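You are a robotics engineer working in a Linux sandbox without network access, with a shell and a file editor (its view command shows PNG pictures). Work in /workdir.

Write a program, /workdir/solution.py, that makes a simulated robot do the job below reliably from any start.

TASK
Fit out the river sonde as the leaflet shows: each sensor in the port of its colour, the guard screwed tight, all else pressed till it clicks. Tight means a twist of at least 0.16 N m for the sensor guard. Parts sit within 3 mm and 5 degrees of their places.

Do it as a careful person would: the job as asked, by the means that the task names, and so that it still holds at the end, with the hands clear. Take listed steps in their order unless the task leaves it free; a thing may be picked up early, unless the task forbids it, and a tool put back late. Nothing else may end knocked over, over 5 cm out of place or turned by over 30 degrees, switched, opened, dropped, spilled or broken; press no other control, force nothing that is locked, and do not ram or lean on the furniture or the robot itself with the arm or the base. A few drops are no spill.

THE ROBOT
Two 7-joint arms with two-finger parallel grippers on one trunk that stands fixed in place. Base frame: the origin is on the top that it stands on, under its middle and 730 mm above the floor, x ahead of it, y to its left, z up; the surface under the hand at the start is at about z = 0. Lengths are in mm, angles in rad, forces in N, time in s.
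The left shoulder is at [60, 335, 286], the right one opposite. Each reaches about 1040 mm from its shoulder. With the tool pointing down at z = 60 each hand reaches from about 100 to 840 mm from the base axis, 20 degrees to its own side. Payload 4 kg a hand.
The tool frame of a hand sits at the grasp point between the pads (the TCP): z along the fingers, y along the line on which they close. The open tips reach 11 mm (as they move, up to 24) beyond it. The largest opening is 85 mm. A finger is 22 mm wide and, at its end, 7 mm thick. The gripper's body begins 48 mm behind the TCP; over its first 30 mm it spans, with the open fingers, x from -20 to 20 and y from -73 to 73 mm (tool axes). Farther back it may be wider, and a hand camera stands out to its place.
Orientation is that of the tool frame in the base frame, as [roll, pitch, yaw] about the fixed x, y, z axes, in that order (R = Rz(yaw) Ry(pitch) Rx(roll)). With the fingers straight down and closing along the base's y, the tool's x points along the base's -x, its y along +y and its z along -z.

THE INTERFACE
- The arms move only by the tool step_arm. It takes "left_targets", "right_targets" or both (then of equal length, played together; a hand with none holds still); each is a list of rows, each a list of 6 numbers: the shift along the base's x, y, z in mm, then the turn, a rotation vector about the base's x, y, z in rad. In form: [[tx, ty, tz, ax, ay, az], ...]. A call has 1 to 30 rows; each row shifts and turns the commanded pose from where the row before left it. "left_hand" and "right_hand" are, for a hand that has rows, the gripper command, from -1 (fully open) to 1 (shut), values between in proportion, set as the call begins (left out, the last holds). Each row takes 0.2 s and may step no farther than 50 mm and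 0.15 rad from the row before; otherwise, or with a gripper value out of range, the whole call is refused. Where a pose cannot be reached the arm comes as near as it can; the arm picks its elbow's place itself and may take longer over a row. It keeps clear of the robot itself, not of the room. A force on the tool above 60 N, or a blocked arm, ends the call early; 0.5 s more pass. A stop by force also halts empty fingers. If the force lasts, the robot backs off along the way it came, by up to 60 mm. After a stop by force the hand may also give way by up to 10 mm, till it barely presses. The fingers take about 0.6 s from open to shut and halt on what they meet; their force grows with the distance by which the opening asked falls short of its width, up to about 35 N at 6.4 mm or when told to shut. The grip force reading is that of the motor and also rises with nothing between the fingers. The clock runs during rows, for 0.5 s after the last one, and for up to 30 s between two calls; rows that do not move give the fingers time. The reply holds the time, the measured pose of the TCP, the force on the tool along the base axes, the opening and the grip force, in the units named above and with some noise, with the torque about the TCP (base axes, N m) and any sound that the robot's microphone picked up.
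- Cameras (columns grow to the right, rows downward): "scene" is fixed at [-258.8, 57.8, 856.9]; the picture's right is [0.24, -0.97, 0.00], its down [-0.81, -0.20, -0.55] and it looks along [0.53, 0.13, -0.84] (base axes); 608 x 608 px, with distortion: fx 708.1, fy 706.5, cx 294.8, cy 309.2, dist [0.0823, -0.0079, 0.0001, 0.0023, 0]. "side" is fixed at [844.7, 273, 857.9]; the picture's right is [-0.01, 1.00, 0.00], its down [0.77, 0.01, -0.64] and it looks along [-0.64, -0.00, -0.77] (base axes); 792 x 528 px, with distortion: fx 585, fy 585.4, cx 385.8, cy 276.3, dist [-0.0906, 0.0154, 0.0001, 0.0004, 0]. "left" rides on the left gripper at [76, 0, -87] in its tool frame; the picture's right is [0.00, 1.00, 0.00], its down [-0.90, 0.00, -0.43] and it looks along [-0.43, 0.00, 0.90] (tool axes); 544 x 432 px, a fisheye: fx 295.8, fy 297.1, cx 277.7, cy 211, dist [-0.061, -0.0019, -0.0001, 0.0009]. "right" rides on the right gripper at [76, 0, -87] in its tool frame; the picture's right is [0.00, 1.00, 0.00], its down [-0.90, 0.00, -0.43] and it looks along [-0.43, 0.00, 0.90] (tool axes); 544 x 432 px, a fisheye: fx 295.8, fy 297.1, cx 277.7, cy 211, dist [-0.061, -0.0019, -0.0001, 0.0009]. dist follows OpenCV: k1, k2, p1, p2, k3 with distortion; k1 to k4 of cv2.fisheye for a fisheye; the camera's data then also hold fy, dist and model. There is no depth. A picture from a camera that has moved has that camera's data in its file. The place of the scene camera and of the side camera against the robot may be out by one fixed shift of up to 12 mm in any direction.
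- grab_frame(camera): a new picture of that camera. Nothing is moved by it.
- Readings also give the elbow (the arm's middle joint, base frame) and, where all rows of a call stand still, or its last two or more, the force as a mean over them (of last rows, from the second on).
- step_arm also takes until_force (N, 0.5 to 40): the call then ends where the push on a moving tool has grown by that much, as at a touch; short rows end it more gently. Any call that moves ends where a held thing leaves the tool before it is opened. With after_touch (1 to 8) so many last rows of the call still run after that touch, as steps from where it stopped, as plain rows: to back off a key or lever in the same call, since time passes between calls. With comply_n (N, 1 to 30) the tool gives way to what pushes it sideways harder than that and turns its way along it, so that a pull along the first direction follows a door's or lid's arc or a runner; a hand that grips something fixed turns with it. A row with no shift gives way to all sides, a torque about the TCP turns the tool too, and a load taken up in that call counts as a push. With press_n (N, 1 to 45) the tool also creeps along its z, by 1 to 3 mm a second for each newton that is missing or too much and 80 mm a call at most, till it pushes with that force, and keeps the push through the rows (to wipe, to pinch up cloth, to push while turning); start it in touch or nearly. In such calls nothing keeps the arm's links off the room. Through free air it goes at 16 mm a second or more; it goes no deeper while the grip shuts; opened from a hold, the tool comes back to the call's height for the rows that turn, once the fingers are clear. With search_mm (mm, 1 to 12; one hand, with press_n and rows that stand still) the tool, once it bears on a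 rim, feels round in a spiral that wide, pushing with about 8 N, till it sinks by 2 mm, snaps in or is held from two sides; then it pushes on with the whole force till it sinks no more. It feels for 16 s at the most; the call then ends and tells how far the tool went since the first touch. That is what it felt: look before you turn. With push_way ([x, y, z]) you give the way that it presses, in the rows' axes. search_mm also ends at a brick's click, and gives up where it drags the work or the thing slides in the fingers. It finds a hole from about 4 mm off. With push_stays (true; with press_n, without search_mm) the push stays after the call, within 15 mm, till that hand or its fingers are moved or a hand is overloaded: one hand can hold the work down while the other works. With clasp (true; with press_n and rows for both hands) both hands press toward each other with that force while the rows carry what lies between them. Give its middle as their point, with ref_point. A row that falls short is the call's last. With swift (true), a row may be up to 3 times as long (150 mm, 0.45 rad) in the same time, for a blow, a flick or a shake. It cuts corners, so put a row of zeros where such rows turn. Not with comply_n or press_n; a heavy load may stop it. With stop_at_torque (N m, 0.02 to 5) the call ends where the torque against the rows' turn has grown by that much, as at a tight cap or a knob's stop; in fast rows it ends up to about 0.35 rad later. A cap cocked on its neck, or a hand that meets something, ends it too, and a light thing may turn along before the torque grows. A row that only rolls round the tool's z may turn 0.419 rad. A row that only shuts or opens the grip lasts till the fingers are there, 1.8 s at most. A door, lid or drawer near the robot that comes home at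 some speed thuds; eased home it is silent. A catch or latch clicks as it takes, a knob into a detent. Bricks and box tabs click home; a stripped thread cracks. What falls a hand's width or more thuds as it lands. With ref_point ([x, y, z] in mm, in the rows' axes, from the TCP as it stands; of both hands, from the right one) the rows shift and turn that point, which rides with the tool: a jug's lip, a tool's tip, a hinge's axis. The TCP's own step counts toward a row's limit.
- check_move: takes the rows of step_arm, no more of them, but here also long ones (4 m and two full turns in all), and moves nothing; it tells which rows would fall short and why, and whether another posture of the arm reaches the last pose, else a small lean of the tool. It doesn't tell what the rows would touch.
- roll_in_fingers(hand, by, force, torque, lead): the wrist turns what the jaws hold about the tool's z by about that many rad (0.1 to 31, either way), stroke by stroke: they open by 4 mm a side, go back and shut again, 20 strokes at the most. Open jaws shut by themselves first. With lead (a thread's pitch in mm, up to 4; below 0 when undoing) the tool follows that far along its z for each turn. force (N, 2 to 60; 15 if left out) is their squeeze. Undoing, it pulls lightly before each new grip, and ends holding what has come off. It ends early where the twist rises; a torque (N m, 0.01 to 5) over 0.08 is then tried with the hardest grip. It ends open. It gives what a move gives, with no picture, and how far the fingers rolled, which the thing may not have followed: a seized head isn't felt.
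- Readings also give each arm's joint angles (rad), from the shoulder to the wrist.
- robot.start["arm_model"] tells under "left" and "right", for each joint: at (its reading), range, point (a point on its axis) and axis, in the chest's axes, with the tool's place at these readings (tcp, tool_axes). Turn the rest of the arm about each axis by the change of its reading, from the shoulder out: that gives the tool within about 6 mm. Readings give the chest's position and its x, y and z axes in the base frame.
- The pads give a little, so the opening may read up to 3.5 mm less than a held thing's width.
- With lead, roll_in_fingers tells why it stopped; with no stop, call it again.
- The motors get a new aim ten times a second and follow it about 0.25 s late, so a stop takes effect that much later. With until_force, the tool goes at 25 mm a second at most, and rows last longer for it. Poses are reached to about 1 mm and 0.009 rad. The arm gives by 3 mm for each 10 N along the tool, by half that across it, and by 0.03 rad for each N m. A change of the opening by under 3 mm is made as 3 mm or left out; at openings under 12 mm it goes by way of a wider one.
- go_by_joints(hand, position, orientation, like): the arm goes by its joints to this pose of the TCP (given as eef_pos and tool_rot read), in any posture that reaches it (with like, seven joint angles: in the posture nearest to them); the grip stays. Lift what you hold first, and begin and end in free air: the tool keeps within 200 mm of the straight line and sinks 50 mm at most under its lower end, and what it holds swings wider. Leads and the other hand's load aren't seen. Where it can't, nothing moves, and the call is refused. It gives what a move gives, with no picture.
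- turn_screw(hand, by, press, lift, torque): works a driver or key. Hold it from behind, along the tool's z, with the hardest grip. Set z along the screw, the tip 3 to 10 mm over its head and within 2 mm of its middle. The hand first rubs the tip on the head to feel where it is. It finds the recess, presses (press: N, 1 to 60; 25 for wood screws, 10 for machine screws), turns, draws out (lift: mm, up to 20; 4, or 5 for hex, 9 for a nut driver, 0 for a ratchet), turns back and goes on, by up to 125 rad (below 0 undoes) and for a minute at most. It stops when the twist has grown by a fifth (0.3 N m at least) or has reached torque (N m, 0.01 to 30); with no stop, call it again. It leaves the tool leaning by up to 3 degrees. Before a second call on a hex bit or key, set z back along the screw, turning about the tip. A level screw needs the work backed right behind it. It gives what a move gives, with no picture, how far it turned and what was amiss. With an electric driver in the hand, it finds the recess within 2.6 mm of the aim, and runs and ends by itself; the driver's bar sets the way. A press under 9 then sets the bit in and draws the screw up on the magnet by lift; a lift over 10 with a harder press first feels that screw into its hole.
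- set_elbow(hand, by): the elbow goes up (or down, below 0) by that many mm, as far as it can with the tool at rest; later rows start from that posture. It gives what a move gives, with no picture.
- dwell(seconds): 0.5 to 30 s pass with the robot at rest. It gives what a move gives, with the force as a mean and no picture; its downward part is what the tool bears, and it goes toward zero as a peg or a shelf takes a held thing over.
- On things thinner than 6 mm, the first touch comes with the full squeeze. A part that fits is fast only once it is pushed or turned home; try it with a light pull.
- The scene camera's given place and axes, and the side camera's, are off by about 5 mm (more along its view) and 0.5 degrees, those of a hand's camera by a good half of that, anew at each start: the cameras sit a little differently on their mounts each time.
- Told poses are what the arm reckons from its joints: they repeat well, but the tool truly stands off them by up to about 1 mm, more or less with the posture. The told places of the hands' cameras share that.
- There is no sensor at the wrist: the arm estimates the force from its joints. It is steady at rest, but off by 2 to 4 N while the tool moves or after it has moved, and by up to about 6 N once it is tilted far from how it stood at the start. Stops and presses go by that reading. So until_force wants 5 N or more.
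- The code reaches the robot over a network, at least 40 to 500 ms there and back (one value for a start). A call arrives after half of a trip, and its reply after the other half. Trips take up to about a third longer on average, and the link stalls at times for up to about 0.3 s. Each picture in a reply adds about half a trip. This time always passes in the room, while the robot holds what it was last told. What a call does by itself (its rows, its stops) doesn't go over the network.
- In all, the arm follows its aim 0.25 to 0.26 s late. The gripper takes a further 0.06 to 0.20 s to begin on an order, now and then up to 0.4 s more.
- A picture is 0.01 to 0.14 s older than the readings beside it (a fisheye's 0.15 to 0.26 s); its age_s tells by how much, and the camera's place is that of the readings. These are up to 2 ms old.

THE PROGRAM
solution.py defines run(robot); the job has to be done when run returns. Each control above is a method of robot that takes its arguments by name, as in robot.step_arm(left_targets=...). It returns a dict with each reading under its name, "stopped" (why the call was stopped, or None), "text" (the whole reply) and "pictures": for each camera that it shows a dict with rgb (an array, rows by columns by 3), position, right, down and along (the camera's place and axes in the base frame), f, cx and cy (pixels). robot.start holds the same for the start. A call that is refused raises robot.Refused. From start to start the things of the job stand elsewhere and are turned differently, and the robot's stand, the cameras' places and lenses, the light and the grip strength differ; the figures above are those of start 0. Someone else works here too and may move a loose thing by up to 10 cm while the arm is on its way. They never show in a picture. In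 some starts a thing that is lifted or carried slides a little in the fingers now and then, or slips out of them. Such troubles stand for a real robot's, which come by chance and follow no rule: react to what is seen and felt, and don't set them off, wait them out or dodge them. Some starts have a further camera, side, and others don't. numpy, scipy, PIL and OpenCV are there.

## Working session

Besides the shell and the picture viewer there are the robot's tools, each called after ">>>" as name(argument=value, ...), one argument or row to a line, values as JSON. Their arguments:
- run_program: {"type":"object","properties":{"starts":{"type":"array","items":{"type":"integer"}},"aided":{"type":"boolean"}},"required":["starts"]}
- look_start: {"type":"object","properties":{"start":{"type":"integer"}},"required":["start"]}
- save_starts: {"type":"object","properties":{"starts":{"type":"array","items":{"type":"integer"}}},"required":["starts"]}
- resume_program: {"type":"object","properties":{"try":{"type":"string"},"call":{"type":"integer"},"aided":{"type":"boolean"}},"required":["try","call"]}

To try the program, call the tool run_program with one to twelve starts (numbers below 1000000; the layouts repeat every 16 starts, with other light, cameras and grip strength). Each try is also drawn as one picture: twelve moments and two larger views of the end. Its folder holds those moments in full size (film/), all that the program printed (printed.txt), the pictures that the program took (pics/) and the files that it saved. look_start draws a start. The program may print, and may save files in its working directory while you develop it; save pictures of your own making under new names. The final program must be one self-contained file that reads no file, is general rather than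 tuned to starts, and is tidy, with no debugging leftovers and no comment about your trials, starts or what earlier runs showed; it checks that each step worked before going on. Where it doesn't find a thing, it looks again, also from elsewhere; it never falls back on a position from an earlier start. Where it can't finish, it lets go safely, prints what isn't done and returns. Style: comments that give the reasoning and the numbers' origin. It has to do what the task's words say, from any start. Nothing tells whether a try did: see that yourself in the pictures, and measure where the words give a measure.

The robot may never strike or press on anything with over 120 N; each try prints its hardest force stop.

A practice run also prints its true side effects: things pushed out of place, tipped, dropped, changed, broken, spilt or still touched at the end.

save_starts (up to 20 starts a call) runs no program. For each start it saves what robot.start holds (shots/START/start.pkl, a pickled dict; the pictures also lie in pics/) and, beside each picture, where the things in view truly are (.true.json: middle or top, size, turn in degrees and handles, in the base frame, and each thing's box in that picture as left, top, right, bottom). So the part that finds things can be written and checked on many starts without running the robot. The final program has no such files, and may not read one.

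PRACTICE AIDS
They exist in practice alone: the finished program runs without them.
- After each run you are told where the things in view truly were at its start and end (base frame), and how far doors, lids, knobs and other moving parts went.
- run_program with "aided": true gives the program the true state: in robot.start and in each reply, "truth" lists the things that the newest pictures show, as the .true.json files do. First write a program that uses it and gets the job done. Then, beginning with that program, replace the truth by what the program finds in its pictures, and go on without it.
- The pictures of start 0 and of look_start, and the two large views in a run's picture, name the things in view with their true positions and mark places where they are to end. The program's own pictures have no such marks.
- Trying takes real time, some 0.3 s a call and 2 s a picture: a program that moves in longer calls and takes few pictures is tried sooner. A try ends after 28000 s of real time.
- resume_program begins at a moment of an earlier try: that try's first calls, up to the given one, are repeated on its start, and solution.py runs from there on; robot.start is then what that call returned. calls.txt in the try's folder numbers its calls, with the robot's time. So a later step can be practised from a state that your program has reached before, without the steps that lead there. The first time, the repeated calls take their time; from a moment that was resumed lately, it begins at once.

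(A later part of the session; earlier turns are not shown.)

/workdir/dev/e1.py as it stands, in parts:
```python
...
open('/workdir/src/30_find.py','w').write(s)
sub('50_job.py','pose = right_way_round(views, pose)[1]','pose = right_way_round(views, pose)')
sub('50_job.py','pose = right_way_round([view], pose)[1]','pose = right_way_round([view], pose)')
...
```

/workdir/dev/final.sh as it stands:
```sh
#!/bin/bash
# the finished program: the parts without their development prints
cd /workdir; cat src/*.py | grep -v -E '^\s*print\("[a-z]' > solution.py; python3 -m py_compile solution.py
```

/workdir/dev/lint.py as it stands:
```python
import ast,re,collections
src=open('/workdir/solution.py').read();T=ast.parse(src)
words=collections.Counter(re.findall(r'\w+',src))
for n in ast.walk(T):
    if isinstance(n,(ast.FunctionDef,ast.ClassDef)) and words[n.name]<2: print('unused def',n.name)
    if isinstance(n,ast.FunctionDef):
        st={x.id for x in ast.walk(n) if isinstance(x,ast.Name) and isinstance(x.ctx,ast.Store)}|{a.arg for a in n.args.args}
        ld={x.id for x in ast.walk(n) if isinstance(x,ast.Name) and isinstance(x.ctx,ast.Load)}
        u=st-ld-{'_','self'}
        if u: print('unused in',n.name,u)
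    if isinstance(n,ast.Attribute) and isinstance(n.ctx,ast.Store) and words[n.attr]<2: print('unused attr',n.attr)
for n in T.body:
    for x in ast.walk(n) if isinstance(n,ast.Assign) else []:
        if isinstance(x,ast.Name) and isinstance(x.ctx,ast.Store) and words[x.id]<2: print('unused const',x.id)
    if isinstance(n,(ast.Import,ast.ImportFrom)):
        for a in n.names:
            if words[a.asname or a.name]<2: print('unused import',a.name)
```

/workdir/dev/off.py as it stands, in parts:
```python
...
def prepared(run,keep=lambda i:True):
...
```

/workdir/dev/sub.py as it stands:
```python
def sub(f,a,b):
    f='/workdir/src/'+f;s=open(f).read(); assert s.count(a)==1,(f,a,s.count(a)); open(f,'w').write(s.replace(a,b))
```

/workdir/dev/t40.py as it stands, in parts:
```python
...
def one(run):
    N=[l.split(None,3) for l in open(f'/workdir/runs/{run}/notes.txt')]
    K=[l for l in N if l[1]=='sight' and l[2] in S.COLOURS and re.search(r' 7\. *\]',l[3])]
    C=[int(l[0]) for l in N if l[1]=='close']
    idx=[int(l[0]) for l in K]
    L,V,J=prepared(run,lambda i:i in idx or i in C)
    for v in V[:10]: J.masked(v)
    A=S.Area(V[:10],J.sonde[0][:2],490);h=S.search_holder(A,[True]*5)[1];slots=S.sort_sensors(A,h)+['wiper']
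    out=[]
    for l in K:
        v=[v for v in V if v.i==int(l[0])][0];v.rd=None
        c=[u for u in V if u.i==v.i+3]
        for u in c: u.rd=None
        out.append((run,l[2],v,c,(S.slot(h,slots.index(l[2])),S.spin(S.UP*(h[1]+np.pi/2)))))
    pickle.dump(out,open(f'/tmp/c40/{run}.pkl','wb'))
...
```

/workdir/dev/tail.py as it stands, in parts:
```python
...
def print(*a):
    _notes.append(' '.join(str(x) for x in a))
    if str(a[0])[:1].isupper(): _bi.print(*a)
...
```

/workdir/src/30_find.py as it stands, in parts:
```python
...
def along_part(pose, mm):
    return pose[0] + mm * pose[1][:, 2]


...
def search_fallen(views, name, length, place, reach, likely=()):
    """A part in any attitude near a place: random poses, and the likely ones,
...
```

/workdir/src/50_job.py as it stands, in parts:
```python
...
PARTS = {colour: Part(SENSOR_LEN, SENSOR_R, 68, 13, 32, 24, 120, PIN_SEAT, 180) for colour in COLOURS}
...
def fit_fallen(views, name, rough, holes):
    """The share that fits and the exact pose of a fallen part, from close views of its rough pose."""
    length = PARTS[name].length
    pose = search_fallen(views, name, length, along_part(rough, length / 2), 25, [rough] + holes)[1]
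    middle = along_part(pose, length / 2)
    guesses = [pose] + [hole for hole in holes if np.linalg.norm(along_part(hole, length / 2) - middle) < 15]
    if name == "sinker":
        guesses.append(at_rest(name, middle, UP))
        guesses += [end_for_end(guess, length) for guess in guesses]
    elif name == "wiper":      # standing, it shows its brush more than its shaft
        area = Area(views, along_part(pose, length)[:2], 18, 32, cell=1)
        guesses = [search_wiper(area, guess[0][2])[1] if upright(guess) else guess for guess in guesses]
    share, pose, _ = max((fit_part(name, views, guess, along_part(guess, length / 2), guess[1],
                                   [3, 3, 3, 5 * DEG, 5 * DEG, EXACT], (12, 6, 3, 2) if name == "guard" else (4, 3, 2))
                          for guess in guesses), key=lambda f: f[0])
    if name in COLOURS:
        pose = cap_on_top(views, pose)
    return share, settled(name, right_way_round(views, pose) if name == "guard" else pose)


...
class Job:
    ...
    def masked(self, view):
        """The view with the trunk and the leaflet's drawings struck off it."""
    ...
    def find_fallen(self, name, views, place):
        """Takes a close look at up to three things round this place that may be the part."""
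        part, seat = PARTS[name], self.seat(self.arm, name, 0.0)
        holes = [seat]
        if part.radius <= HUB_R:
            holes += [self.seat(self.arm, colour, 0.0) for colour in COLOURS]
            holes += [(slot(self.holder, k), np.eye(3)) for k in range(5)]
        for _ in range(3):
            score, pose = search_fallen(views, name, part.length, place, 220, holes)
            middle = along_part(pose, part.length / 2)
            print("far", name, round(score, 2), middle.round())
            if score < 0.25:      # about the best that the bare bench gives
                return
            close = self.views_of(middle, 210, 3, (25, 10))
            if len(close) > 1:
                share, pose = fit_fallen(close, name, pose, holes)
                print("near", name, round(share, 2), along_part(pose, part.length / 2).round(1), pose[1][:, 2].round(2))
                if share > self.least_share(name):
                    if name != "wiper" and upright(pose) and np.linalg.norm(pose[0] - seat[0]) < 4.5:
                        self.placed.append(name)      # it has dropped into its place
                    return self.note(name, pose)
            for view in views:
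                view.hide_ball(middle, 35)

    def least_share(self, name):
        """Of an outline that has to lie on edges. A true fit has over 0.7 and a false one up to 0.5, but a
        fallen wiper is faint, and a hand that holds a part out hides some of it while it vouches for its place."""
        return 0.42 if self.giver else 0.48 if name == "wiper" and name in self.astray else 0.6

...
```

```bash
cd /workdir/dev; export OMP_NUM_THREADS=1; cat > t_near.py <<'E'
from off import *
import re
for run in sys.argv[1:]:
    N=[l.split(None,1) for l in open(f'/workdir/runs/{run}/notes.txt')]
    N=[(int(a[0]),a[1]) for a in N if len(a)==2 and a[0].isdigit()]
    ev=[];first=None
    for k,(i,t) in enumerate(N):
        if t.startswith('far'):
            new=not N[k-1][1].startswith('near')
            if new: first=i
            w=t.split();mid=np.array([float(x) for x in re.findall(r'-?\d+\.?\d*',t[t.index('['):])])
            if k+1<len(N) and N[k+1][1].startswith('near') and new: ev.append((w[1],first,i,N[k+1][0],mid,float(N[k+1][1].split()[2])))
    if not ev: continue
    L,V,J=prepared(run,keep=lambda i:any(e[1]-25<=i<=e[3] for e in ev))
    for v in V: J.masked(v)
    for name,f,a,b,mid,was in ev[:8]:
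        far=[v for v in V if v.i<=f][-3:];close=[v for v in V if a<v.i<=b]
        T={}
        for v in far+close: T.update(v.truth)
        if name not in T: tr=np.zeros(3)+999
        else: tr=np.array(T[name]['centre'])
        ln=S.PARTS[name].length
        pose=S.search_fallen(far,name,ln,mid,25,[])[1]
        base=max(np.linalg.norm(u.place-w.place) for u in close for w in close)
        out=[]
        for W in(close,close+far):
            share,p=S.fit_fallen(W,name,pose,[]);out.append('%.2f err %5.1f'%(share,np.linalg.norm(S.along_part(p,ln/2)-tr)))
        print(run,name,b,'was',was,'base %3d'%base,'| close',out[0],'| both',out[1],flush=True)
E
(python3 t_near.py 039_start0 039_start1 039_start2 039_start3 039_start4 039_start5 > /tmp/n1.txt 2>&1 &  python3 t_near.py 039_start7 039_start8 039_start9 039_start10 039_start11 039_start13 > /tmp/n2.txt 2>&1; wait); cat /tmp/n1.txt /tmp/n2.txt
```

```text
039_start0 guard 253 was 0.15 base   0 | close 0.15 err  36.4 | both 0.90 err   1.3
039_start0 guard 325 was 0.46 base   3 | close 0.18 err  31.4 | both 0.88 err   1.1
039_start0 guard 374 was 0.22 base   0 | close 0.25 err  33.5 | both 0.88 err   1.4
039_start0 guard 428 was 0.1 base 257 | close 0.12 err 269.9 | both 0.13 err 247.5
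039_start0 guard 480 was 0.32 base   0 | close 0.32 err  33.0 | both 0.63 err   1.3
039_start0 guard 528 was 0.11 base 251 | close 0.15 err 249.1 | both 0.16 err 247.7
039_start0 guard 580 was 0.19 base   0 | close 0.20 err  39.9 | both 0.89 err   1.4
039_start0 guard 628 was 0.12 base   0 | close 0.10 err  40.1 | both 0.87 err   1.1
039_start1 wiper 334 was 0.6 base 194 | close 0.60 err   6.9 | both 0.48 err   6.8
039_start1 guard 440 was 0.9 base 176 | close 0.85 err   0.4 | both 0.78 err   0.2
039_start1 guard 487 was 0.35 base 194 | close 0.35 err  15.6 | both 0.83 err   0.3
039_start1 guard 535 was 0.4 base 181 | close 0.39 err   9.0 | both 0.49 err   1.5
039_start1 sinker 673 was 0.96 base 236 | close 0.96 err   1.3 | both 0.83 err   1.3
039_start2 guard 242 was 0.78 base 148 | close 0.64 err   1.2 | both 0.65 err   1.2
039_start2 guard 318 was 0.8 base 205 | close 0.80 err   1.2 | both 0.75 err   1.2
039_start3 guard 292 was 0.78 base 201 | close 0.78 err   0.7 | both 0.82 err   0.3
039_start3 guard 367 was 0.23 base 129 | close 0.23 err  23.5 | both 0.27 err  16.6
039_start3 guard 421 was 0.55 base 201 | close 0.55 err   1.1 | both 0.51 err   3.9
039_start3 guard 490 was 0.38 base 179 | close 0.39 err   6.2 | both 0.84 err   0.4
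039_start3 guard 542 was 0.48 base 201 | close 0.48 err   7.3 | both 0.49 err   7.1
039_start3 guard 597 was 0.16 base 193 | close 0.16 err 198.4 | both 0.11 err 197.3
039_start3 guard 649 was 0.8 base 140 | close 0.80 err   1.1 | both 0.74 err   0.8
039_start4 guard 283 was 0.14 base 231 | close 0.13 err 266.5 | both 0.15 err 266.6
039_start4 guard 349 was 0.35 base 246 | close 0.40 err  38.5 | both 0.23 err  36.1
039_start5 guard 230 was 0.94 base 150 | close 0.94 err   1.0 | both 0.96 err   1.0
039_start5 guard 310 was 0.28 base 255 | close 0.30 err  38.0 | both 0.31 err  37.9
039_start5 guard 362 was 0.24 base 193 | close 0.22 err  52.0 | both 0.24 err  35.3
039_start7 guard 238 was 0.17 base 252 | close 0.17 err 381.0 | both 0.13 err 371.2
039_start7 guard 289 was 0.21 base 195 | close 0.14 err 360.1 | both 0.12 err 362.6
039_start7 guard 340 was 0.15 base 167 | close 0.15 err 373.4 | both 0.12 err 379.6
039_start7 guard 393 was 0.36 base  45 | close 0.34 err  43.6 | both 0.85 err   0.4
039_start7 guard 442 was 0.18 base 239 | close 0.16 err 372.7 | both 0.12 err 360.4
039_start7 guard 492 was 0.11 base 195 | close 0.11 err 375.2 | both 0.11 err 374.3
039_start7 guard 542 was 0.11 base 196 | close 0.13 err 350.5 | both 0.12 err 358.8
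039_start7 guard 624 was 0.6 base 256 | close 0.59 err   0.9 | both 0.53 err   1.0
039_start8 green 179 was 0.96 base 200 | close 0.96 err   0.7 | both 0.99 err   0.8
039_start8 guard 307 was 0.81 base 159 | close 0.81 err   0.3 | both 0.81 err   0.4
039_start8 guard 376 was 0.17 base 244 | close 0.12 err 666.3 | both 0.13 err 671.6
039_start8 guard 425 was 0.16 base  43 | close 0.17 err 658.3 | both 0.13 err 657.9
039_start8 guard 476 was 0.16 base 216 | close 0.13 err 695.4 | both 0.16 err 680.0
039_start8 guard 530 was 0.16 base 145 | close 0.14 err 556.4 | both 0.13 err 555.3
039_start8 guard 579 was 0.18 base 214 | close 0.19 err 678.8 | both 0.17 err 665.1
039_start8 guard 633 was 0.13 base 159 | close 0.10 err 683.4 | both 0.13 err 673.4
039_start9 guard 231 was 0.49 base 198 | close 0.52 err   5.4 | both 0.86 err   0.5
039_start9 guard 301 was 0.88 base 214 | close 0.88 err   0.9 | both 0.72 err   0.9
039_start10 guard 241 was 0.82 base 192 | close 0.82 err   0.0 | both 0.72 err   0.4
039_start10 guard 293 was 0.81 base 193 | close 0.81 err   0.2 | both 0.87 err   0.3
039_start11 guard 250 was 0.26 base 247 | close 0.32 err  31.9 | both 0.22 err  32.3
039_start11 guard 302 was 0.27 base 251 | close 0.27 err  35.5 | both 0.24 err  35.2
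039_start11 guard 358 was 0.25 base 247 | close 0.23 err  32.3 | both 0.22 err  32.8
039_start11 sinker 440 was 0.85 base 192 | close 0.87 err   1.4 | both 0.87 err   1.4
039_start13 guard 245 was 0.26 base 203 | close 0.25 err  12.3 | both 0.57 err   0.2
039_start13 guard 306 was 0.91 base  85 | close 0.83 err   0.4 | both 0.75 err   0.6
```

```bash
cd /workdir; for s in 11 5 4; do echo == $s; grep -E 'guard' runs/039_start$s/notes.txt | grep -v stock | cut -c1-150 | head -34; done
```

```text
== 11
201 sight guard 1 0.81 [ 191.  -296.7   29. ] [57.3 -1. ]
205 sight guard 1 1.0 [ 190.7 -296.7   29. ] [57.3 -0.9]
208 close guard left 1.0 True 0.0 58.0
222 drop guard 72 81 [263.  27. 295.]
222 Trouble: dropped guard
236 far guard 0.7 [271.  33.  93.]
250 near guard 0.26 [273.6  30.6 103.4] [ 0.04  0.03 -1.  ]
250 far guard 0.54 [268.  22. 165.]
263 near guard 0.58 [270.7  29.6 135.2] [0. 0. 1.]
263 far guard 0.41 [299. 207.  31.]
277 near guard 0.17 [296.4 212.4  17.3] [-0.5   0.86  0.03]
277 truth guard [([270.0, 30.0, 135.0], 69.0, 0)]
290 far guard 0.81 [272.  31. 100.]
302 near guard 0.27 [271.7  32.7  99.8] [ 0.04  0.02 -1.  ]
302 far guard 0.59 [258.  29. 159.]
314 near guard 0.58 [270.7  29.2 135.3] [0. 0. 1.]
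314 far guard 0.43 [298. 206.  27.]
328 near guard 0.18 [295.7 216.9  13.2] [ 0.56 -0.8  -0.2 ]
328 truth guard [([270.0, 30.0, 135.0], 69.0, 0)]
343 far guard 0.45 [282.   2. 106.]
358 near guard 0.25 [268.2  31.8 103.5] [-0.01  0.02 -1.  ]
358 far guard 0.39 [293.  -4.  64.]
370 near guard 0.55 [269.4  34.3 124.3] [0. 0. 1.]
370 far guard 0.26 [275.  29. 149.]
383 near guard 0.61 [270.4  30.6 135.8] [0. 0. 1.]
383 truth guard [([270.0, 30.0, 135.0], 69.0, 0)]
396 guard 0.37 [270.6  30.5  68.5]
== 5
187 sight guard 1 1.0 [124.3 -28.4  29. ] [57.3  2.1]
190 close guard right 1.0 True 0.0 58.0
201 drop guard 43 58 [163.  53. 272.]
201 Trouble: dropped guard
217 far guard 0.74 [133.  12.  27.]
230 near guard 0.94 [129.   15.3  29. ] [0.07 1.   0.  ]
230 truth guard [([128.0, 15.0, 29.0], -4.0, 90)]
237 sight guard 1 0.9 [123.7 -45.9  29. ] [ 3.7 57.2]
240 close guard left 0.9 False 2.6 58.0
263 sight guard 1 0.97 [247.  -72.8  29. ] [57.3 -0.4]
266 close guard right 0.97 True 0.0 58.0
281 drop guard 61 65 [224.  77. 304.]
281 Trouble: dropped guard
297 far guard 0.74 [222.  79.  98.]
310 near guard 0.28 [223.3  82.   97.7] [ 0.04  0.03 -1.  ]
310 far guard 0.55 [220.  90. 167.]
325 near guard 0.22 [217.8  80.9 163.6] [0. 0. 1.]
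325 far guard 0.38 [193. 288.  16.]
338 near guard 0.14 [201.  285.6  51.4] [0.34 0.59 0.74]
338 truth guard [([220.0, 80.0, 135.0], -34.0, 0)]
351 far guard 0.79 [220.  79.  97.]
362 near guard 0.24 [221.3  83.4  94.7] [-0.05  0.5   0.86]
362 far guard 0.55 [206.  82. 161.]
375 near guard 0.63 [219.7  80.6 135.6] [0. 0. 1.]
375 truth guard [([220.0, 80.0, 135.0], -34.0, 0)]
387 guard 0.66 [219.5  80.5  68.8]
== 4
239 sight guard 1 0.97 [ 182.8 -193.2   29. ] [35.4 45.1]
243 sight guard 1 1.0 [ 182.4 -193.9   29. ] [35.3 45.1]
246 close guard left 1.0 True 0.0 58.0
254 drop guard 24 49 [240.  53. 225.]
254 Trouble: dropped guard
269 far guard 0.64 [317.  74.  59.]
283 near guard 0.14 [326.8  80.1  68.7] [-0.31 -0.37 -0.87]
283 far guard 0.5 [ 316. -139.   64.]
298 near guard 0.94 [ 314.1 -182.4   29. ] [-0.85 -0.52  0.  ]
298 truth guard [([313.0, -183.0, 29.0], -58.0, 90)]
305 sight guard 1 0.92 [ 365.3 -150.5   29. ] [-48.8 -30.1]
308 close guard left 0.9 True 0.0 58.0
321 drop guard 44 46 [321.  85. 303.]
321 Trouble: dropped guard
335 far guard 0.74 [320.  81.  90.]
349 near guard 0.35 [313.4  82.3  99.6] [-0.22  0.02 -0.98]
349 far guard 0.59 [306.  80. 164.]
361 near guard 0.65 [320.   80.3 134.6] [0. 0. 1.]
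361 truth guard [([320.0, 80.0, 135.0], -11.0, 0)]
376 guard 0.61 [319.6  80.5  69.1]
```

```bash
cd /workdir/dev; export OMP_NUM_THREADS=1; R=$(cd ../runs; for r in 022* 023* 024* 027* 028* 031* 037*; do grep -q ' near ' $r/notes.txt 2>/dev/null && grep -q '^[0-9]* far' $r/notes.txt && [ -f $r/log.pkl ] && echo $r; done); A=$(echo "$R" | awk 'NR%2'); B=$(echo "$R" | awk 'NR%2==0'); sed -i 's/ev\[:8\]/ev[:5]/' t_near.py; (timeout 500 python3 t_near.py $A > /tmp/n1.txt 2>&1 &  timeout 500 python3 t_near.py $B > /tmp/n2.txt 2>&1; wait); cat /tmp/n1.txt /tmp/n2.txt | cut -c1-130
```

```text
Traceback (most recent call last):
  File "/workdir/dev/t_near.py", line 12, in <module>
    if k+1<len(N) and N[k+1][1].startswith('near') and new: ev.append((w[1],first,i,N[k+1][0],mid,float(N[k+1][1].split()[2])))
                                                                                                  ~~~~~^^^^^^^^^^^^^^^^^^^^^^
ValueError: could not convert string to float: '[0.96]'
Traceback (most recent call last):
  File "/workdir/dev/t_near.py", line 12, in <module>
    if k+1<len(N) and N[k+1][1].startswith('near') and new: ev.append((w[1],first,i,N[k+1][0],mid,float(N[k+1][1].split()[2])))
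                                                                                                  ~~~~~^^^^^^^^^^^^^^^^^^^^^^
ValueError: could not convert string to float: '[0.93'
```

```bash
cd /workdir/dev; export OMP_NUM_THREADS=1; sed -i 's/float(N\[k+1\]\[1\].split()\[2\])/N[k+1][1].split()[2]/' t_near.py; R=$(cd ../runs; for r in 023* 024* 027* 028* 031* 037*; do grep -q ' near ' $r/notes.txt 2>/dev/null && grep -q '^[0-9]* far' $r/notes.txt && [ -f $r/log.pkl ] && echo $r; done); A=$(echo "$R" | awk 'NR%2'); B=$(echo "$R" | awk 'NR%2==0'); (for r in $A; do timeout 100 python3 t_near.py $r 2>&1 | tail -5; done > /tmp/n1.txt &  for r in $B; do timeout 100 python3 t_near.py $r 2>&1 | tail -5; done > /tmp/n2.txt; wait); cat /tmp/n1.txt /tmp/n2.txt | cut -c1-130
```

```text
023_start0 red 119 was [0.99] base 207 | close 0.99 err   1.2 | both 1.00 err   1.2
023_start0 red 184 was [0.98] base 256 | close 0.98 err   1.4 | both 0.98 err   1.4
023_start0 green 290 was [0.87] base 222 | close 0.87 err   1.1 | both 0.91 err   1.2
023_start0 green 330 was [0.87] base 222 | close 0.87 err   1.1 | both 0.93 err   1.2
023_start0 green 402 was [0.93] base 196 | close 0.93 err   1.1 | both 0.78 err   1.0
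023_start2 red 120 was [0.95] base 205 | close 0.95 err   0.7 | both 0.97 err   0.8
023_start2 green 241 was [0.98] base 127 | close 0.97 err   0.9 | both 0.83 err   1.2
023_start4 red 125 was [0.99] base 245 | close 0.99 err   1.0 | both 0.99 err   1.0
023_start4 green 242 was [0.78] base 217 | close 0.53 err   4.3 | both 0.68 err   0.3
023_start4 sinker 396 was [0.33 base  84 | close 0.16 err 139.8 | both 0.22 err 102.0
023_start4 sinker 448 was [0.45 base 250 | close 0.34 err 213.0 | both 0.44 err 262.2
023_start4 sinker 505 was [0.29 base 193 | close 0.34 err 298.3 | both 0.40 err 300.4
024_start2 red 118 was [0.96] base 156 | close 0.96 err   1.1 | both 0.98 err   1.0
024_start2 red 147 was [0.98] base 157 | close 0.99 err   1.1 | both 0.99 err   1.1
024_start2 red 175 was [0.33] base 151 | close 0.25 err 106.3 | both 0.37 err 102.5
024_start2 red 201 was [0.13] base 207 | close 0.33 err  95.2 | both 0.25 err 106.2
024_start2 red 242 was [0.32] base 222 | close 0.29 err  95.9 | both 0.40 err 102.1
024_start6 red 124 was [0.99] base 176 | close 0.99 err   0.8 | both 1.00 err   0.9
024_start6 red 167 was [0.99] base 213 | close 0.99 err   1.0 | both 1.00 err   1.0
024_start6 red 202 was [0.99] base 232 | close 0.99 err   0.8 | both 1.00 err   0.7
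024_start6 green 344 was [0.97] base 191 | close 0.97 err   0.9 | both 0.98 err   0.8
024_start6 wiper 444 was [0.29] base 244 | close 0.22 err  71.9 | both 0.31 err  71.8
024_start8 red 121 was [0.96] base 158 | close 0.95 err   1.3 | both 0.94 err   1.1
024_start8 red 151 was [0.91] base 231 | close 0.91 err   0.7 | both 0.95 err   0.7
024_start8 red 180 was [0.89] base 232 | close 0.88 err   0.5 | both 0.85 err   0.6
024_start8 red 208 was [0.2] base 213 | close 0.17 err 104.2 | both 0.28 err 112.5
024_start8 red 234 was [0.45] base 243 | close 0.43 err 107.7 | both 0.31 err 111.4
                                                                                  ~~~~~^^^^^^^^^^^^^^^^^^^^^^^^^^^^^^^^^^^^^^^
  File "/workdir/dev/off.py", line 14, in views
    t=st['pictures'][c];a.camera=S.in_hand((np.array(st[c+'_eef_pos']),Rot.from_euler('xyz',st[c+'_tool_rot']).as_matrix()),(t['po
      ~~~~~~~~~~~~~~^^^
KeyError: 'right'
031_start1 green 175 was 0.99 base 195 | close 0.99 err   0.8 | both 1.00 err   0.9
031_start1 wiper 281 was 0.18 base 161 | close 0.21 err 152.7 | both 0.23 err 141.4
031_start1 wiper 331 was 0.23 base 238 | close 0.24 err 263.4 | both 0.23 err 247.0
031_start1 wiper 385 was 0.26 base 218 | close 0.25 err 292.4 | both 0.25 err 281.3
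031_start1 wiper 439 was 0.6 base 249 | close 0.25 err  10.1 | both 0.29 err   7.2
031_start13 green 197 was 0.85 base 203 | close 0.85 err   0.7 | both 0.90 err   0.5
031_start13 wiper 322 was 0.57 base 149 | close 0.56 err   8.1 | both 0.59 err   8.6
031_start13 sinker 586 was 0.93 base 238 | close 0.92 err   0.8 | both 0.75 err   0.7
031_start15 green 172 was 0.93 base 219 | close 0.94 err   0.6 | both 0.95 err   0.7
031_start15 wiper 276 was 0.64 base 204 | close 0.64 err   7.1 | both 0.67 err   7.1
031_start15 sinker 436 was 0.9 base 195 | close 0.90 err   1.0 | both 0.72 err   1.0
031_start15 sinker 482 was 0.89 base 191 | close 0.89 err   0.6 | both 0.84 err   1.0
031_start4 green 187 was 0.95 base 197 | close 0.95 err   0.9 | both 0.86 err   0.8
031_start4 wiper 293 was 0.66 base 195 | close 0.65 err   7.1 | both 0.68 err   7.1
031_start4 wiper 349 was 0.59 base 212 | close 0.60 err   5.9 | both 0.61 err   5.9
031_start4 sinker 521 was 0.98 base 240 | close 0.98 err   0.9 | both 0.91 err   0.7
037_start79 yellow 90 was 1.0 base 246 | close 1.00 err 1421.0 | both 0.86 err 1420.9
037_start79 yellow 136 was 0.97 base 246 | close 0.97 err 1420.6 | both 0.90 err 1420.7
023_start1 red 116 was [0.99] base 153 | close 0.99 err   1.6 | both 0.99 err   1.6
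023_start1 green 245 was [0.72] base 218 | close 0.86 err   1.2 | both 0.84 err   1.1
023_start1 sinker 405 was [0.93 base 218 | close 0.93 err   0.6 | both 0.85 err   0.8
023_start3 red 117 was [0.99] base 200 | close 1.00 err   1.0 | both 0.88 err   1.0
023_start3 green 242 was [0.99] base 212 | close 0.99 err   0.8 | both 0.99 err   0.8
023_start3 green 472 was [0.93] base 224 | close 0.93 err   0.6 | both 0.91 err   0.6
023_start5 red 126 was [0.98] base 180 | close 0.98 err   1.3 | both 0.95 err   1.2
023_start5 green 248 was [0.91] base 250 | close 0.89 err   1.1 | both 0.67 err   1.1
024_start3 red 114 was [1.] base 201 | close 1.00 err   1.1 | both 1.00 err   1.1
024_start3 green 258 was [0.86] base 211 | close 0.85 err   0.8 | both 0.92 err   0.9
024_start3 wiper 378 was [0.42] base 193 | close 0.59 err   7.5 | both 0.57 err   7.5
024_start3 wiper 429 was [0.47] base 217 | close 0.76 err   7.4 | both 0.70 err   7.5
024_start7 red 127 was [0.99] base 212 | close 0.99 err   0.6 | both 0.99 err   0.6
024_start7 green 282 was [0.97] base 241 | close 0.97 err   1.2 | both 0.97 err   1.1
024_start7 wiper 393 was [0.6] base 223 | close 0.70 err   7.0 | both 0.76 err   7.0
024_start9 red 120 was [0.89] base 207 | close 0.90 err   0.7 | both 0.72 err   0.9
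024_start9 red 149 was [0.87] base 206 | close 0.87 err   0.9 | both 0.69 err   0.9
024_start9 red 176 was [0.24] base 221 | close 0.33 err 159.8 | both 0.25 err 160.5
024_start9 red 244 was [0.23] base 238 | close 0.38 err 160.7 | both 0.25 err 164.0
024_start9 red 270 was [0.27] base 254 | close 0.23 err 161.6 | both 0.31 err 161.7
                                                                                  ~~~~~^^^^^^^^^^^^^^^^^^^^^^^^^^^^^^^^^^^^^^^
  File "/workdir/dev/off.py", line 14, in views
    t=st['pictures'][c];a.camera=S.in_hand((np.array(st[c+'_eef_pos']),Rot.from_euler('xyz',st[c+'_tool_rot']).as_matrix()),(t['po
      ~~~~~~~~~~~~~~^^^
KeyError: 'right'
031_start10 green 196 was 0.95 base 208 | close 0.95 err   0.5 | both 0.94 err   0.5
031_start10 sinker 476 was 0.93 base 204 | close 0.92 err   0.8 | both 0.88 err   0.8
031_start14 green 162 was 0.99 base   0 | close 0.99 err   3.0 | both 0.98 err   0.6
031_start14 green 217 was 0.95 base 207 | close 0.95 err   0.3 | both 0.96 err   0.4
031_start14 green 273 was 0.99 base 210 | close 0.99 err   0.7 | both 0.92 err   0.7
031_start14 wiper 389 was 0.64 base 201 | close 0.66 err   7.5 | both 0.73 err   7.2
031_start14 sinker 659 was 0.96 base 216 | close 0.95 err   0.8 | both 0.92 err   0.9
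031_start3 green 173 was 0.97 base 218 | close 0.97 err   0.6 | both 0.94 err   0.4
031_start3 wiper 267 was 0.68 base 209 | close 0.61 err   7.8 | both 0.73 err   7.9
031_start3 wiper 303 was 0.65 base 184 | close 0.64 err   7.8 | both 0.70 err   7.9
031_start3 wiper 341 was 0.18 base 160 | close 0.24 err 136.1 | both 0.22 err 142.0
031_start3 wiper 391 was 0.23 base 160 | close 0.22 err 139.1 | both 0.19 err 135.3
031_start6 green 178 was 0.99 base 145 | close 0.99 err   1.0 | both 0.98 err   1.0
031_start6 green 217 was 0.98 base 134 | close 0.99 err   1.1 | both 0.99 err   1.0
031_start6 wiper 349 was 0.54 base 199 | close 0.48 err  12.7 | both 0.55 err   7.9
031_start6 sinker 663 was 0.96 base 214 | close 0.96 err   0.5 | both 0.88 err   0.7
```

```bash
cd /workdir/dev; export OMP_NUM_THREADS=1; cp -r ../src versions/src_039; python3 - <<'E'
from sub import sub
sub('50_job.py','''            if len(close) > 1:
                share, pose = fit_fallen(close, name, pose, holes)
                print("near", name, round(share, 2), along_part(pose, part.length / 2).round(1), pose[1][:, 2].round(2))
                if share > self.least_share(name):
''','''            # Beside the robot an arm has little choice of where to look from; the far views then tell the depth.
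            for some in [close] * (len(close) > 1) + [close + views] * (len(close) > 0):
                share, pose = fit_fallen(some, name, rough, holes)
                print("near", name, round(share, 2), along_part(pose, part.length / 2).round(1), pose[1][:, 2].round(2))
                if share > self.least_share(name):
''')
sub('50_job.py','''            score, pose = search_fallen(views, name, part.length, place, 220, holes)
            middle = along_part(pose, part.length / 2)
''','''            score, rough = search_fallen(views, name, part.length, place, 220, holes)
            middle = along_part(rough, part.length / 2)
''')
sub('50_job.py','''    guesses = [pose] + [hole for hole in holes if np.linalg.norm(along_part(hole, length / 2) - middle) < 15]
''','''    near = 50 if name == "guard" else 15      # on the sonde, the guard merges with the black neck below it
    guesses = [pose] + [hole for hole in holes if np.linalg.norm(along_part(hole, length / 2) - middle) < near]
''')
E
./final.sh; sed -e 's/S.fit_fallen(W,name,pose,\[\])/S.fit_fallen(W,name,pose,[(S.at_height(close[0].arm.sonde[0],S.GUARD_REST_Z),np.eye(3))])/' t_near.py > t_near2.py; (python3 t_near2.py 039_start11 039_start0 > /tmp/n1.txt 2>&1 &  python3 t_near2.py 039_start4 039_start5 039_start7 039_start8 > /tmp/n2.txt 2>&1; wait); cat /tmp/n1.txt /tmp/n2.txt
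```

```text
039_start11 guard 250 was 0.26 base 247 | close 0.70 err   1.1 | both 0.60 err   1.0
039_start11 guard 302 was 0.27 base 251 | close 0.62 err   1.0 | both 0.60 err   1.1
039_start11 guard 358 was 0.25 base 247 | close 0.46 err   1.6 | both 0.37 err   2.3
039_start11 sinker 440 was 0.85 base 192 | close 0.86 err   1.4 | both 0.87 err   1.4
039_start0 guard 253 was 0.15 base   0 | close 0.15 err  36.4 | both 0.90 err   1.3
039_start0 guard 325 was 0.46 base   3 | close 0.18 err  31.4 | both 0.88 err   1.1
039_start0 guard 374 was 0.22 base   0 | close 0.25 err  33.5 | both 0.88 err   1.4
039_start0 guard 428 was 0.1 base 257 | close 0.12 err 269.9 | both 0.13 err 247.5
039_start0 guard 480 was 0.32 base   0 | close 0.32 err  33.0 | both 0.63 err   1.3
039_start4 guard 283 was 0.14 base 231 | close 0.13 err 266.5 | both 0.15 err 266.6
039_start4 guard 349 was 0.35 base 246 | close 0.64 err   1.1 | both 0.54 err   0.9
039_start5 guard 230 was 0.94 base 150 | close 0.94 err   1.0 | both 0.96 err   1.0
039_start5 guard 310 was 0.28 base 255 | close 0.55 err   1.1 | both 0.49 err   1.0
039_start5 guard 362 was 0.24 base 193 | close 0.76 err   1.1 | both 0.56 err   1.1
039_start7 guard 238 was 0.17 base 252 | close 0.17 err 381.0 | both 0.13 err 371.2
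039_start7 guard 289 was 0.21 base 195 | close 0.14 err 360.1 | both 0.09 err 366.3
039_start7 guard 340 was 0.15 base 167 | close 0.15 err 373.4 | both 0.12 err 379.6
039_start7 guard 393 was 0.36 base  45 | close 0.34 err  43.6 | both 0.85 err   0.4
039_start7 guard 442 was 0.18 base 239 | close 0.16 err 372.7 | both 0.12 err 360.4
039_start8 green 179 was 0.96 base 200 | close 0.96 err   0.7 | both 0.99 err   0.8
039_start8 guard 307 was 0.81 base 159 | close 0.81 err   0.3 | both 0.81 err   0.4
039_start8 guard 376 was 0.17 base 244 | close 0.12 err 666.3 | both 0.13 err 671.6
039_start8 guard 425 was 0.16 base  43 | close 0.17 err 658.3 | both 0.13 err 657.9
039_start8 guard 476 was 0.16 base 216 | close 0.13 err 695.4 | both 0.16 err 680.0
```

```bash
cd /workdir; cat src/00_head.py src/10_geo.py; python3 dev/lint.py; awk 'length>120' solution.py | wc -l; grep -n 'print(' solution.py; wc solution.py
```

```text
"""Fits out the river sonde as its leaflet shows.

The order is the leaflet's: the yellow, red, blue and green sensors into the ports of
their colours; the wiper into the middle, its brush between red and yellow; the guard,
long band down, screwed tight; the sinker pressed onto the guard.

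The hand cameras find the bench's things, and each arm measures the ports for itself,
which also tells how its camera sits on its mount. Each part is then looked at again
just before it is gripped, measured in the fingers, lowered into its place by touch and
pushed till its click is heard. The guard is turned till the twist is well over the one
asked, and is then seen to sit on the sonde's shoulder.

A part that has been moved, or has slipped out of the fingers, is sought anew. If it
can't go on from where it lies, it is drawn out, set aside, turned over or passed to
the other hand.

Lengths are in mm, angles in rad and forces in N, all in the robot's base frame.
"""

import itertools
from collections import namedtuple

import cv2
import numpy as np
from scipy.ndimage import gaussian_filter1d
from scipy.optimize import least_squares
from scipy.spatial.distance import cdist
from scipy.spatial.transform import Rotation

# --------------------------------------------------------------------------
# Sizes in mm, measured on the parts with the hand cameras and by touch. The
# bench top is z = 0.
# --------------------------------------------------------------------------
COLOURS = ("yellow", "red", "blue", "green")   # leaflet, steps 2 and 3
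FACE_Z = 83.0             # the sonde's face, which carries the ports
PORT_R = 15.56            # from the sonde's axis to a coloured port: they form a 22 mm square
RING_R, RING_Z = 7.0, 84.0   # outer radius and top of a port's coloured ring
PORT_DEPTH = 10.0         # a pin's tip sinks this far when it is home
PLATE_Z, PLATE_HALF = 8.0, (48.5, 58.0)   # the plate under the sonde
CLAMP_R, CLAMP_Z, LUG_REACH = 38.0, 40.0, 52.0
HOLDER_Z, HOLDER_HALF = 37.0, (98.0, 22.0)
HOLDER_FLOOR = 7.0        # bottom of the holder's holes
HOLDER_PITCH = 40.0
SENSOR_LEN, SENSOR_R = 80.0, 6.0
SLEEVE = (28.8, 74.9)     # the coloured sleeve, from the pin's tip; the black cap follows
WIPER_LEN, HUB_R, SHAFT_R = 102.0, 7.0, 4.0
BRUSH_LOW, BRUSH_TOP, BRUSH_REACH, BRUSH_WIDTH = 87.0, 91.0, 21.0, 6.0    # the arm that carries its brush
WIPER_SLOPE = 0.039       # rad: lying, it rests on its hub and on its thinner pin
WIPER_SAG = 0.023         # rad: the brush's weight tips the wiper that way as far as its hole allows
GUARD_LEN, GUARD_R, RIB_R = 122.0, 29.0, 29.5   # the ribs on its bands make its outline
TOP_BAND = 24.0           # the guard's shorter closed end; the threaded one is 30 long
GUARD_REST_Z = 74.0       # its foot when it lies on the start of the thread
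GUARD_HOME_Z = 68.0       # and on the sonde's shoulder, three turns later
THREAD_PITCH = 2.0
SINKER_R, SINKER_H, SPIGOT_H = 29.0, 25.0, 7.5
SINKER_FACE_R, SPIGOT_FACE_R = 25.0, 23.0     # its flat faces, within their chamfers
LEAFLET_W, LEAFLET_H, LEAFLET_LEAN, LEAFLET_DEPTH = 420.0, 265.0, 0.5, 193.0

# The trunk: a foot, a plate on it and a pole that leans back; (end, end, radius).
TRUNK = (((0, 0, 0), (0, 0, 60), 50), ((-75, 0, 100), (45, 0, 100), 38),
         ((0, 0, 105), (-225, 0, 1000), 28))

UP = np.array([0.0, 0.0, 1.0])
DEG = np.pi / 180


class Trouble(Exception):
    """A step went wrong in a way that a fresh look and another try may mend."""


class Unseen(Trouble):
    """The part was not found anywhere on the bench."""


class NoWay(Trouble):
    """An arm has no safe route to any of the poses offered."""


class NoGrip(Trouble):
    """Neither hand has room to take the part where it is."""


def unit(v):
    v = np.asarray(v, float)
    return v / np.maximum(np.linalg.norm(v, axis=-1, keepdims=True), 1e-9)


def wrap(angle):
    return (angle + np.pi) % (2 * np.pi) - np.pi


def level(angle):
    """The level unit vector(s) at this bearing."""
    return np.stack([np.cos(angle), np.sin(angle), 0 * np.asarray(angle, float)], -1)


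def bearing(v):
    return np.arctan2(v[1], v[0])


def at_height(p, z):
    return np.array([p[0], p[1], z], float)


def spin(vectors):
    """Rotation matrices of rotation vectors, in any batch shape."""
    v = np.asarray(vectors, float)
    return Rotation.from_rotvec(v.reshape(-1, 3)).as_matrix().reshape(v.shape + (3,))


def turn_between(a, b):
    """The rotation vector(s), in base axes, from orientation a to b."""
    m = b @ np.swapaxes(a, -1, -2)
    return Rotation.from_matrix(m.reshape(-1, 3, 3)).as_rotvec().reshape(m.shape[:-1])


def angle_between(a, b):
    return np.linalg.norm(turn_between(a, b))


def tool_axes(heading, lean=0.0):
    """Fingers down and closing level; the camera looks toward `heading`, and
    the fingers lean that way by `lean` (at 90 degrees the camera is beneath)."""
    return spin(UP * heading) @ spin([0, -lean, 0]) @ np.diag([-1.0, 1.0, -1.0])


def heading_and_lean(R):
    heading = bearing(R[:, 1]) - np.pi / 2
    return heading, np.arcsin(R[:, 2] @ level(heading))


def in_hand(tool, pose):
    """A pose (place, axes) as seen in the tool's axes."""
    return tool[1].T @ (pose[0] - tool[0]), tool[1].T @ pose[1]


def in_room(tool, hold):
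    return tool[0] + tool[1] @ hold[0], tool[1] @ hold[1]


def across(axis):
    """Two unit vectors square to the axis and to each other."""
    a = unit(np.cross(axis, UP if abs(axis[2]) < 0.9 else [1.0, 0, 0]))
    return a, np.cross(axis, a)


def to_segment(points, a, b):
    a, d = np.asarray(a, float), np.subtract(b, a, dtype=float)
    t = np.clip((points - a) @ d / max(d @ d, 1e-9), 0, 1)
    return np.linalg.norm(points - a - t[..., None] * d, axis=-1)
0
2057:                print("Trouble:", trouble)
2089:        print("Stopped:", trouble)
2091:    print("Not fitted: " + ", ".join(left) if left else "The sonde is fitted out.")
  2091  14695 111075 solution.py
```

```bash
cd /workdir/dev; python3 - <<'E'
from sub import sub
sub('50_job.py','''for some in [close] * (len(close) > 1) + [close + views] * (len(close) > 0):''','''for some in (close, close + views) if len(close) > 1 else ():''')
E
./final.sh; cd ..; python3 dev/lint.py; cp solution.py dev/versions/040_final.py; grep -n 'def find_fallen' -A28 solution.py
```

```text
1471:    def find_fallen(self, name, views, place):
1472-        """Takes a close look at up to three things round this place that may be the part."""
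1473-        part, seat = PARTS[name], self.seat(self.arm, name, 0.0)
1474-        holes = [seat]
1475-        if part.radius <= HUB_R:
1476-            holes += [self.seat(self.arm, colour, 0.0) for colour in COLOURS]
1477-            holes += [(slot(self.holder, k), np.eye(3)) for k in range(5)]
1478-        for _ in range(3):
1479-            score, rough = search_fallen(views, name, part.length, place, 220, holes)
1480-            middle = along_part(rough, part.length / 2)
1481-            if score < 0.25:      # about the best that the bare bench gives
1482-                return
1483-            close = self.views_of(middle, 210, 3, (25, 10))
1484-            # Beside the robot an arm has little choice of where to look from; the far views then tell the depth.
1485-            for some in (close, close + views) if len(close) > 1 else ():
1486-                share, pose = fit_fallen(some, name, rough, holes)
1487-                if share > self.least_share(name):
1488-                    if name != "wiper" and upright(pose) and np.linalg.norm(pose[0] - seat[0]) < 4.5:
1489-                        self.placed.append(name)      # it has dropped into its place
1490-                    return self.note(name, pose)
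1491-            for view in views:
1492-                view.hide_ball(middle, 35)
1493-
1494-    def least_share(self, name):
1495-        """Of an outline that has to lie on edges. A true fit has over 0.7 and a false one up to 0.5, but a
1496-        fallen wiper is faint, and a hand that holds a part out hides some of it while it vouches for its place."""
1497-        return 0.42 if self.giver else 0.48 if name == "wiper" and name in self.astray else 0.6
1498-
1499-    def sight(self, name, view):
```

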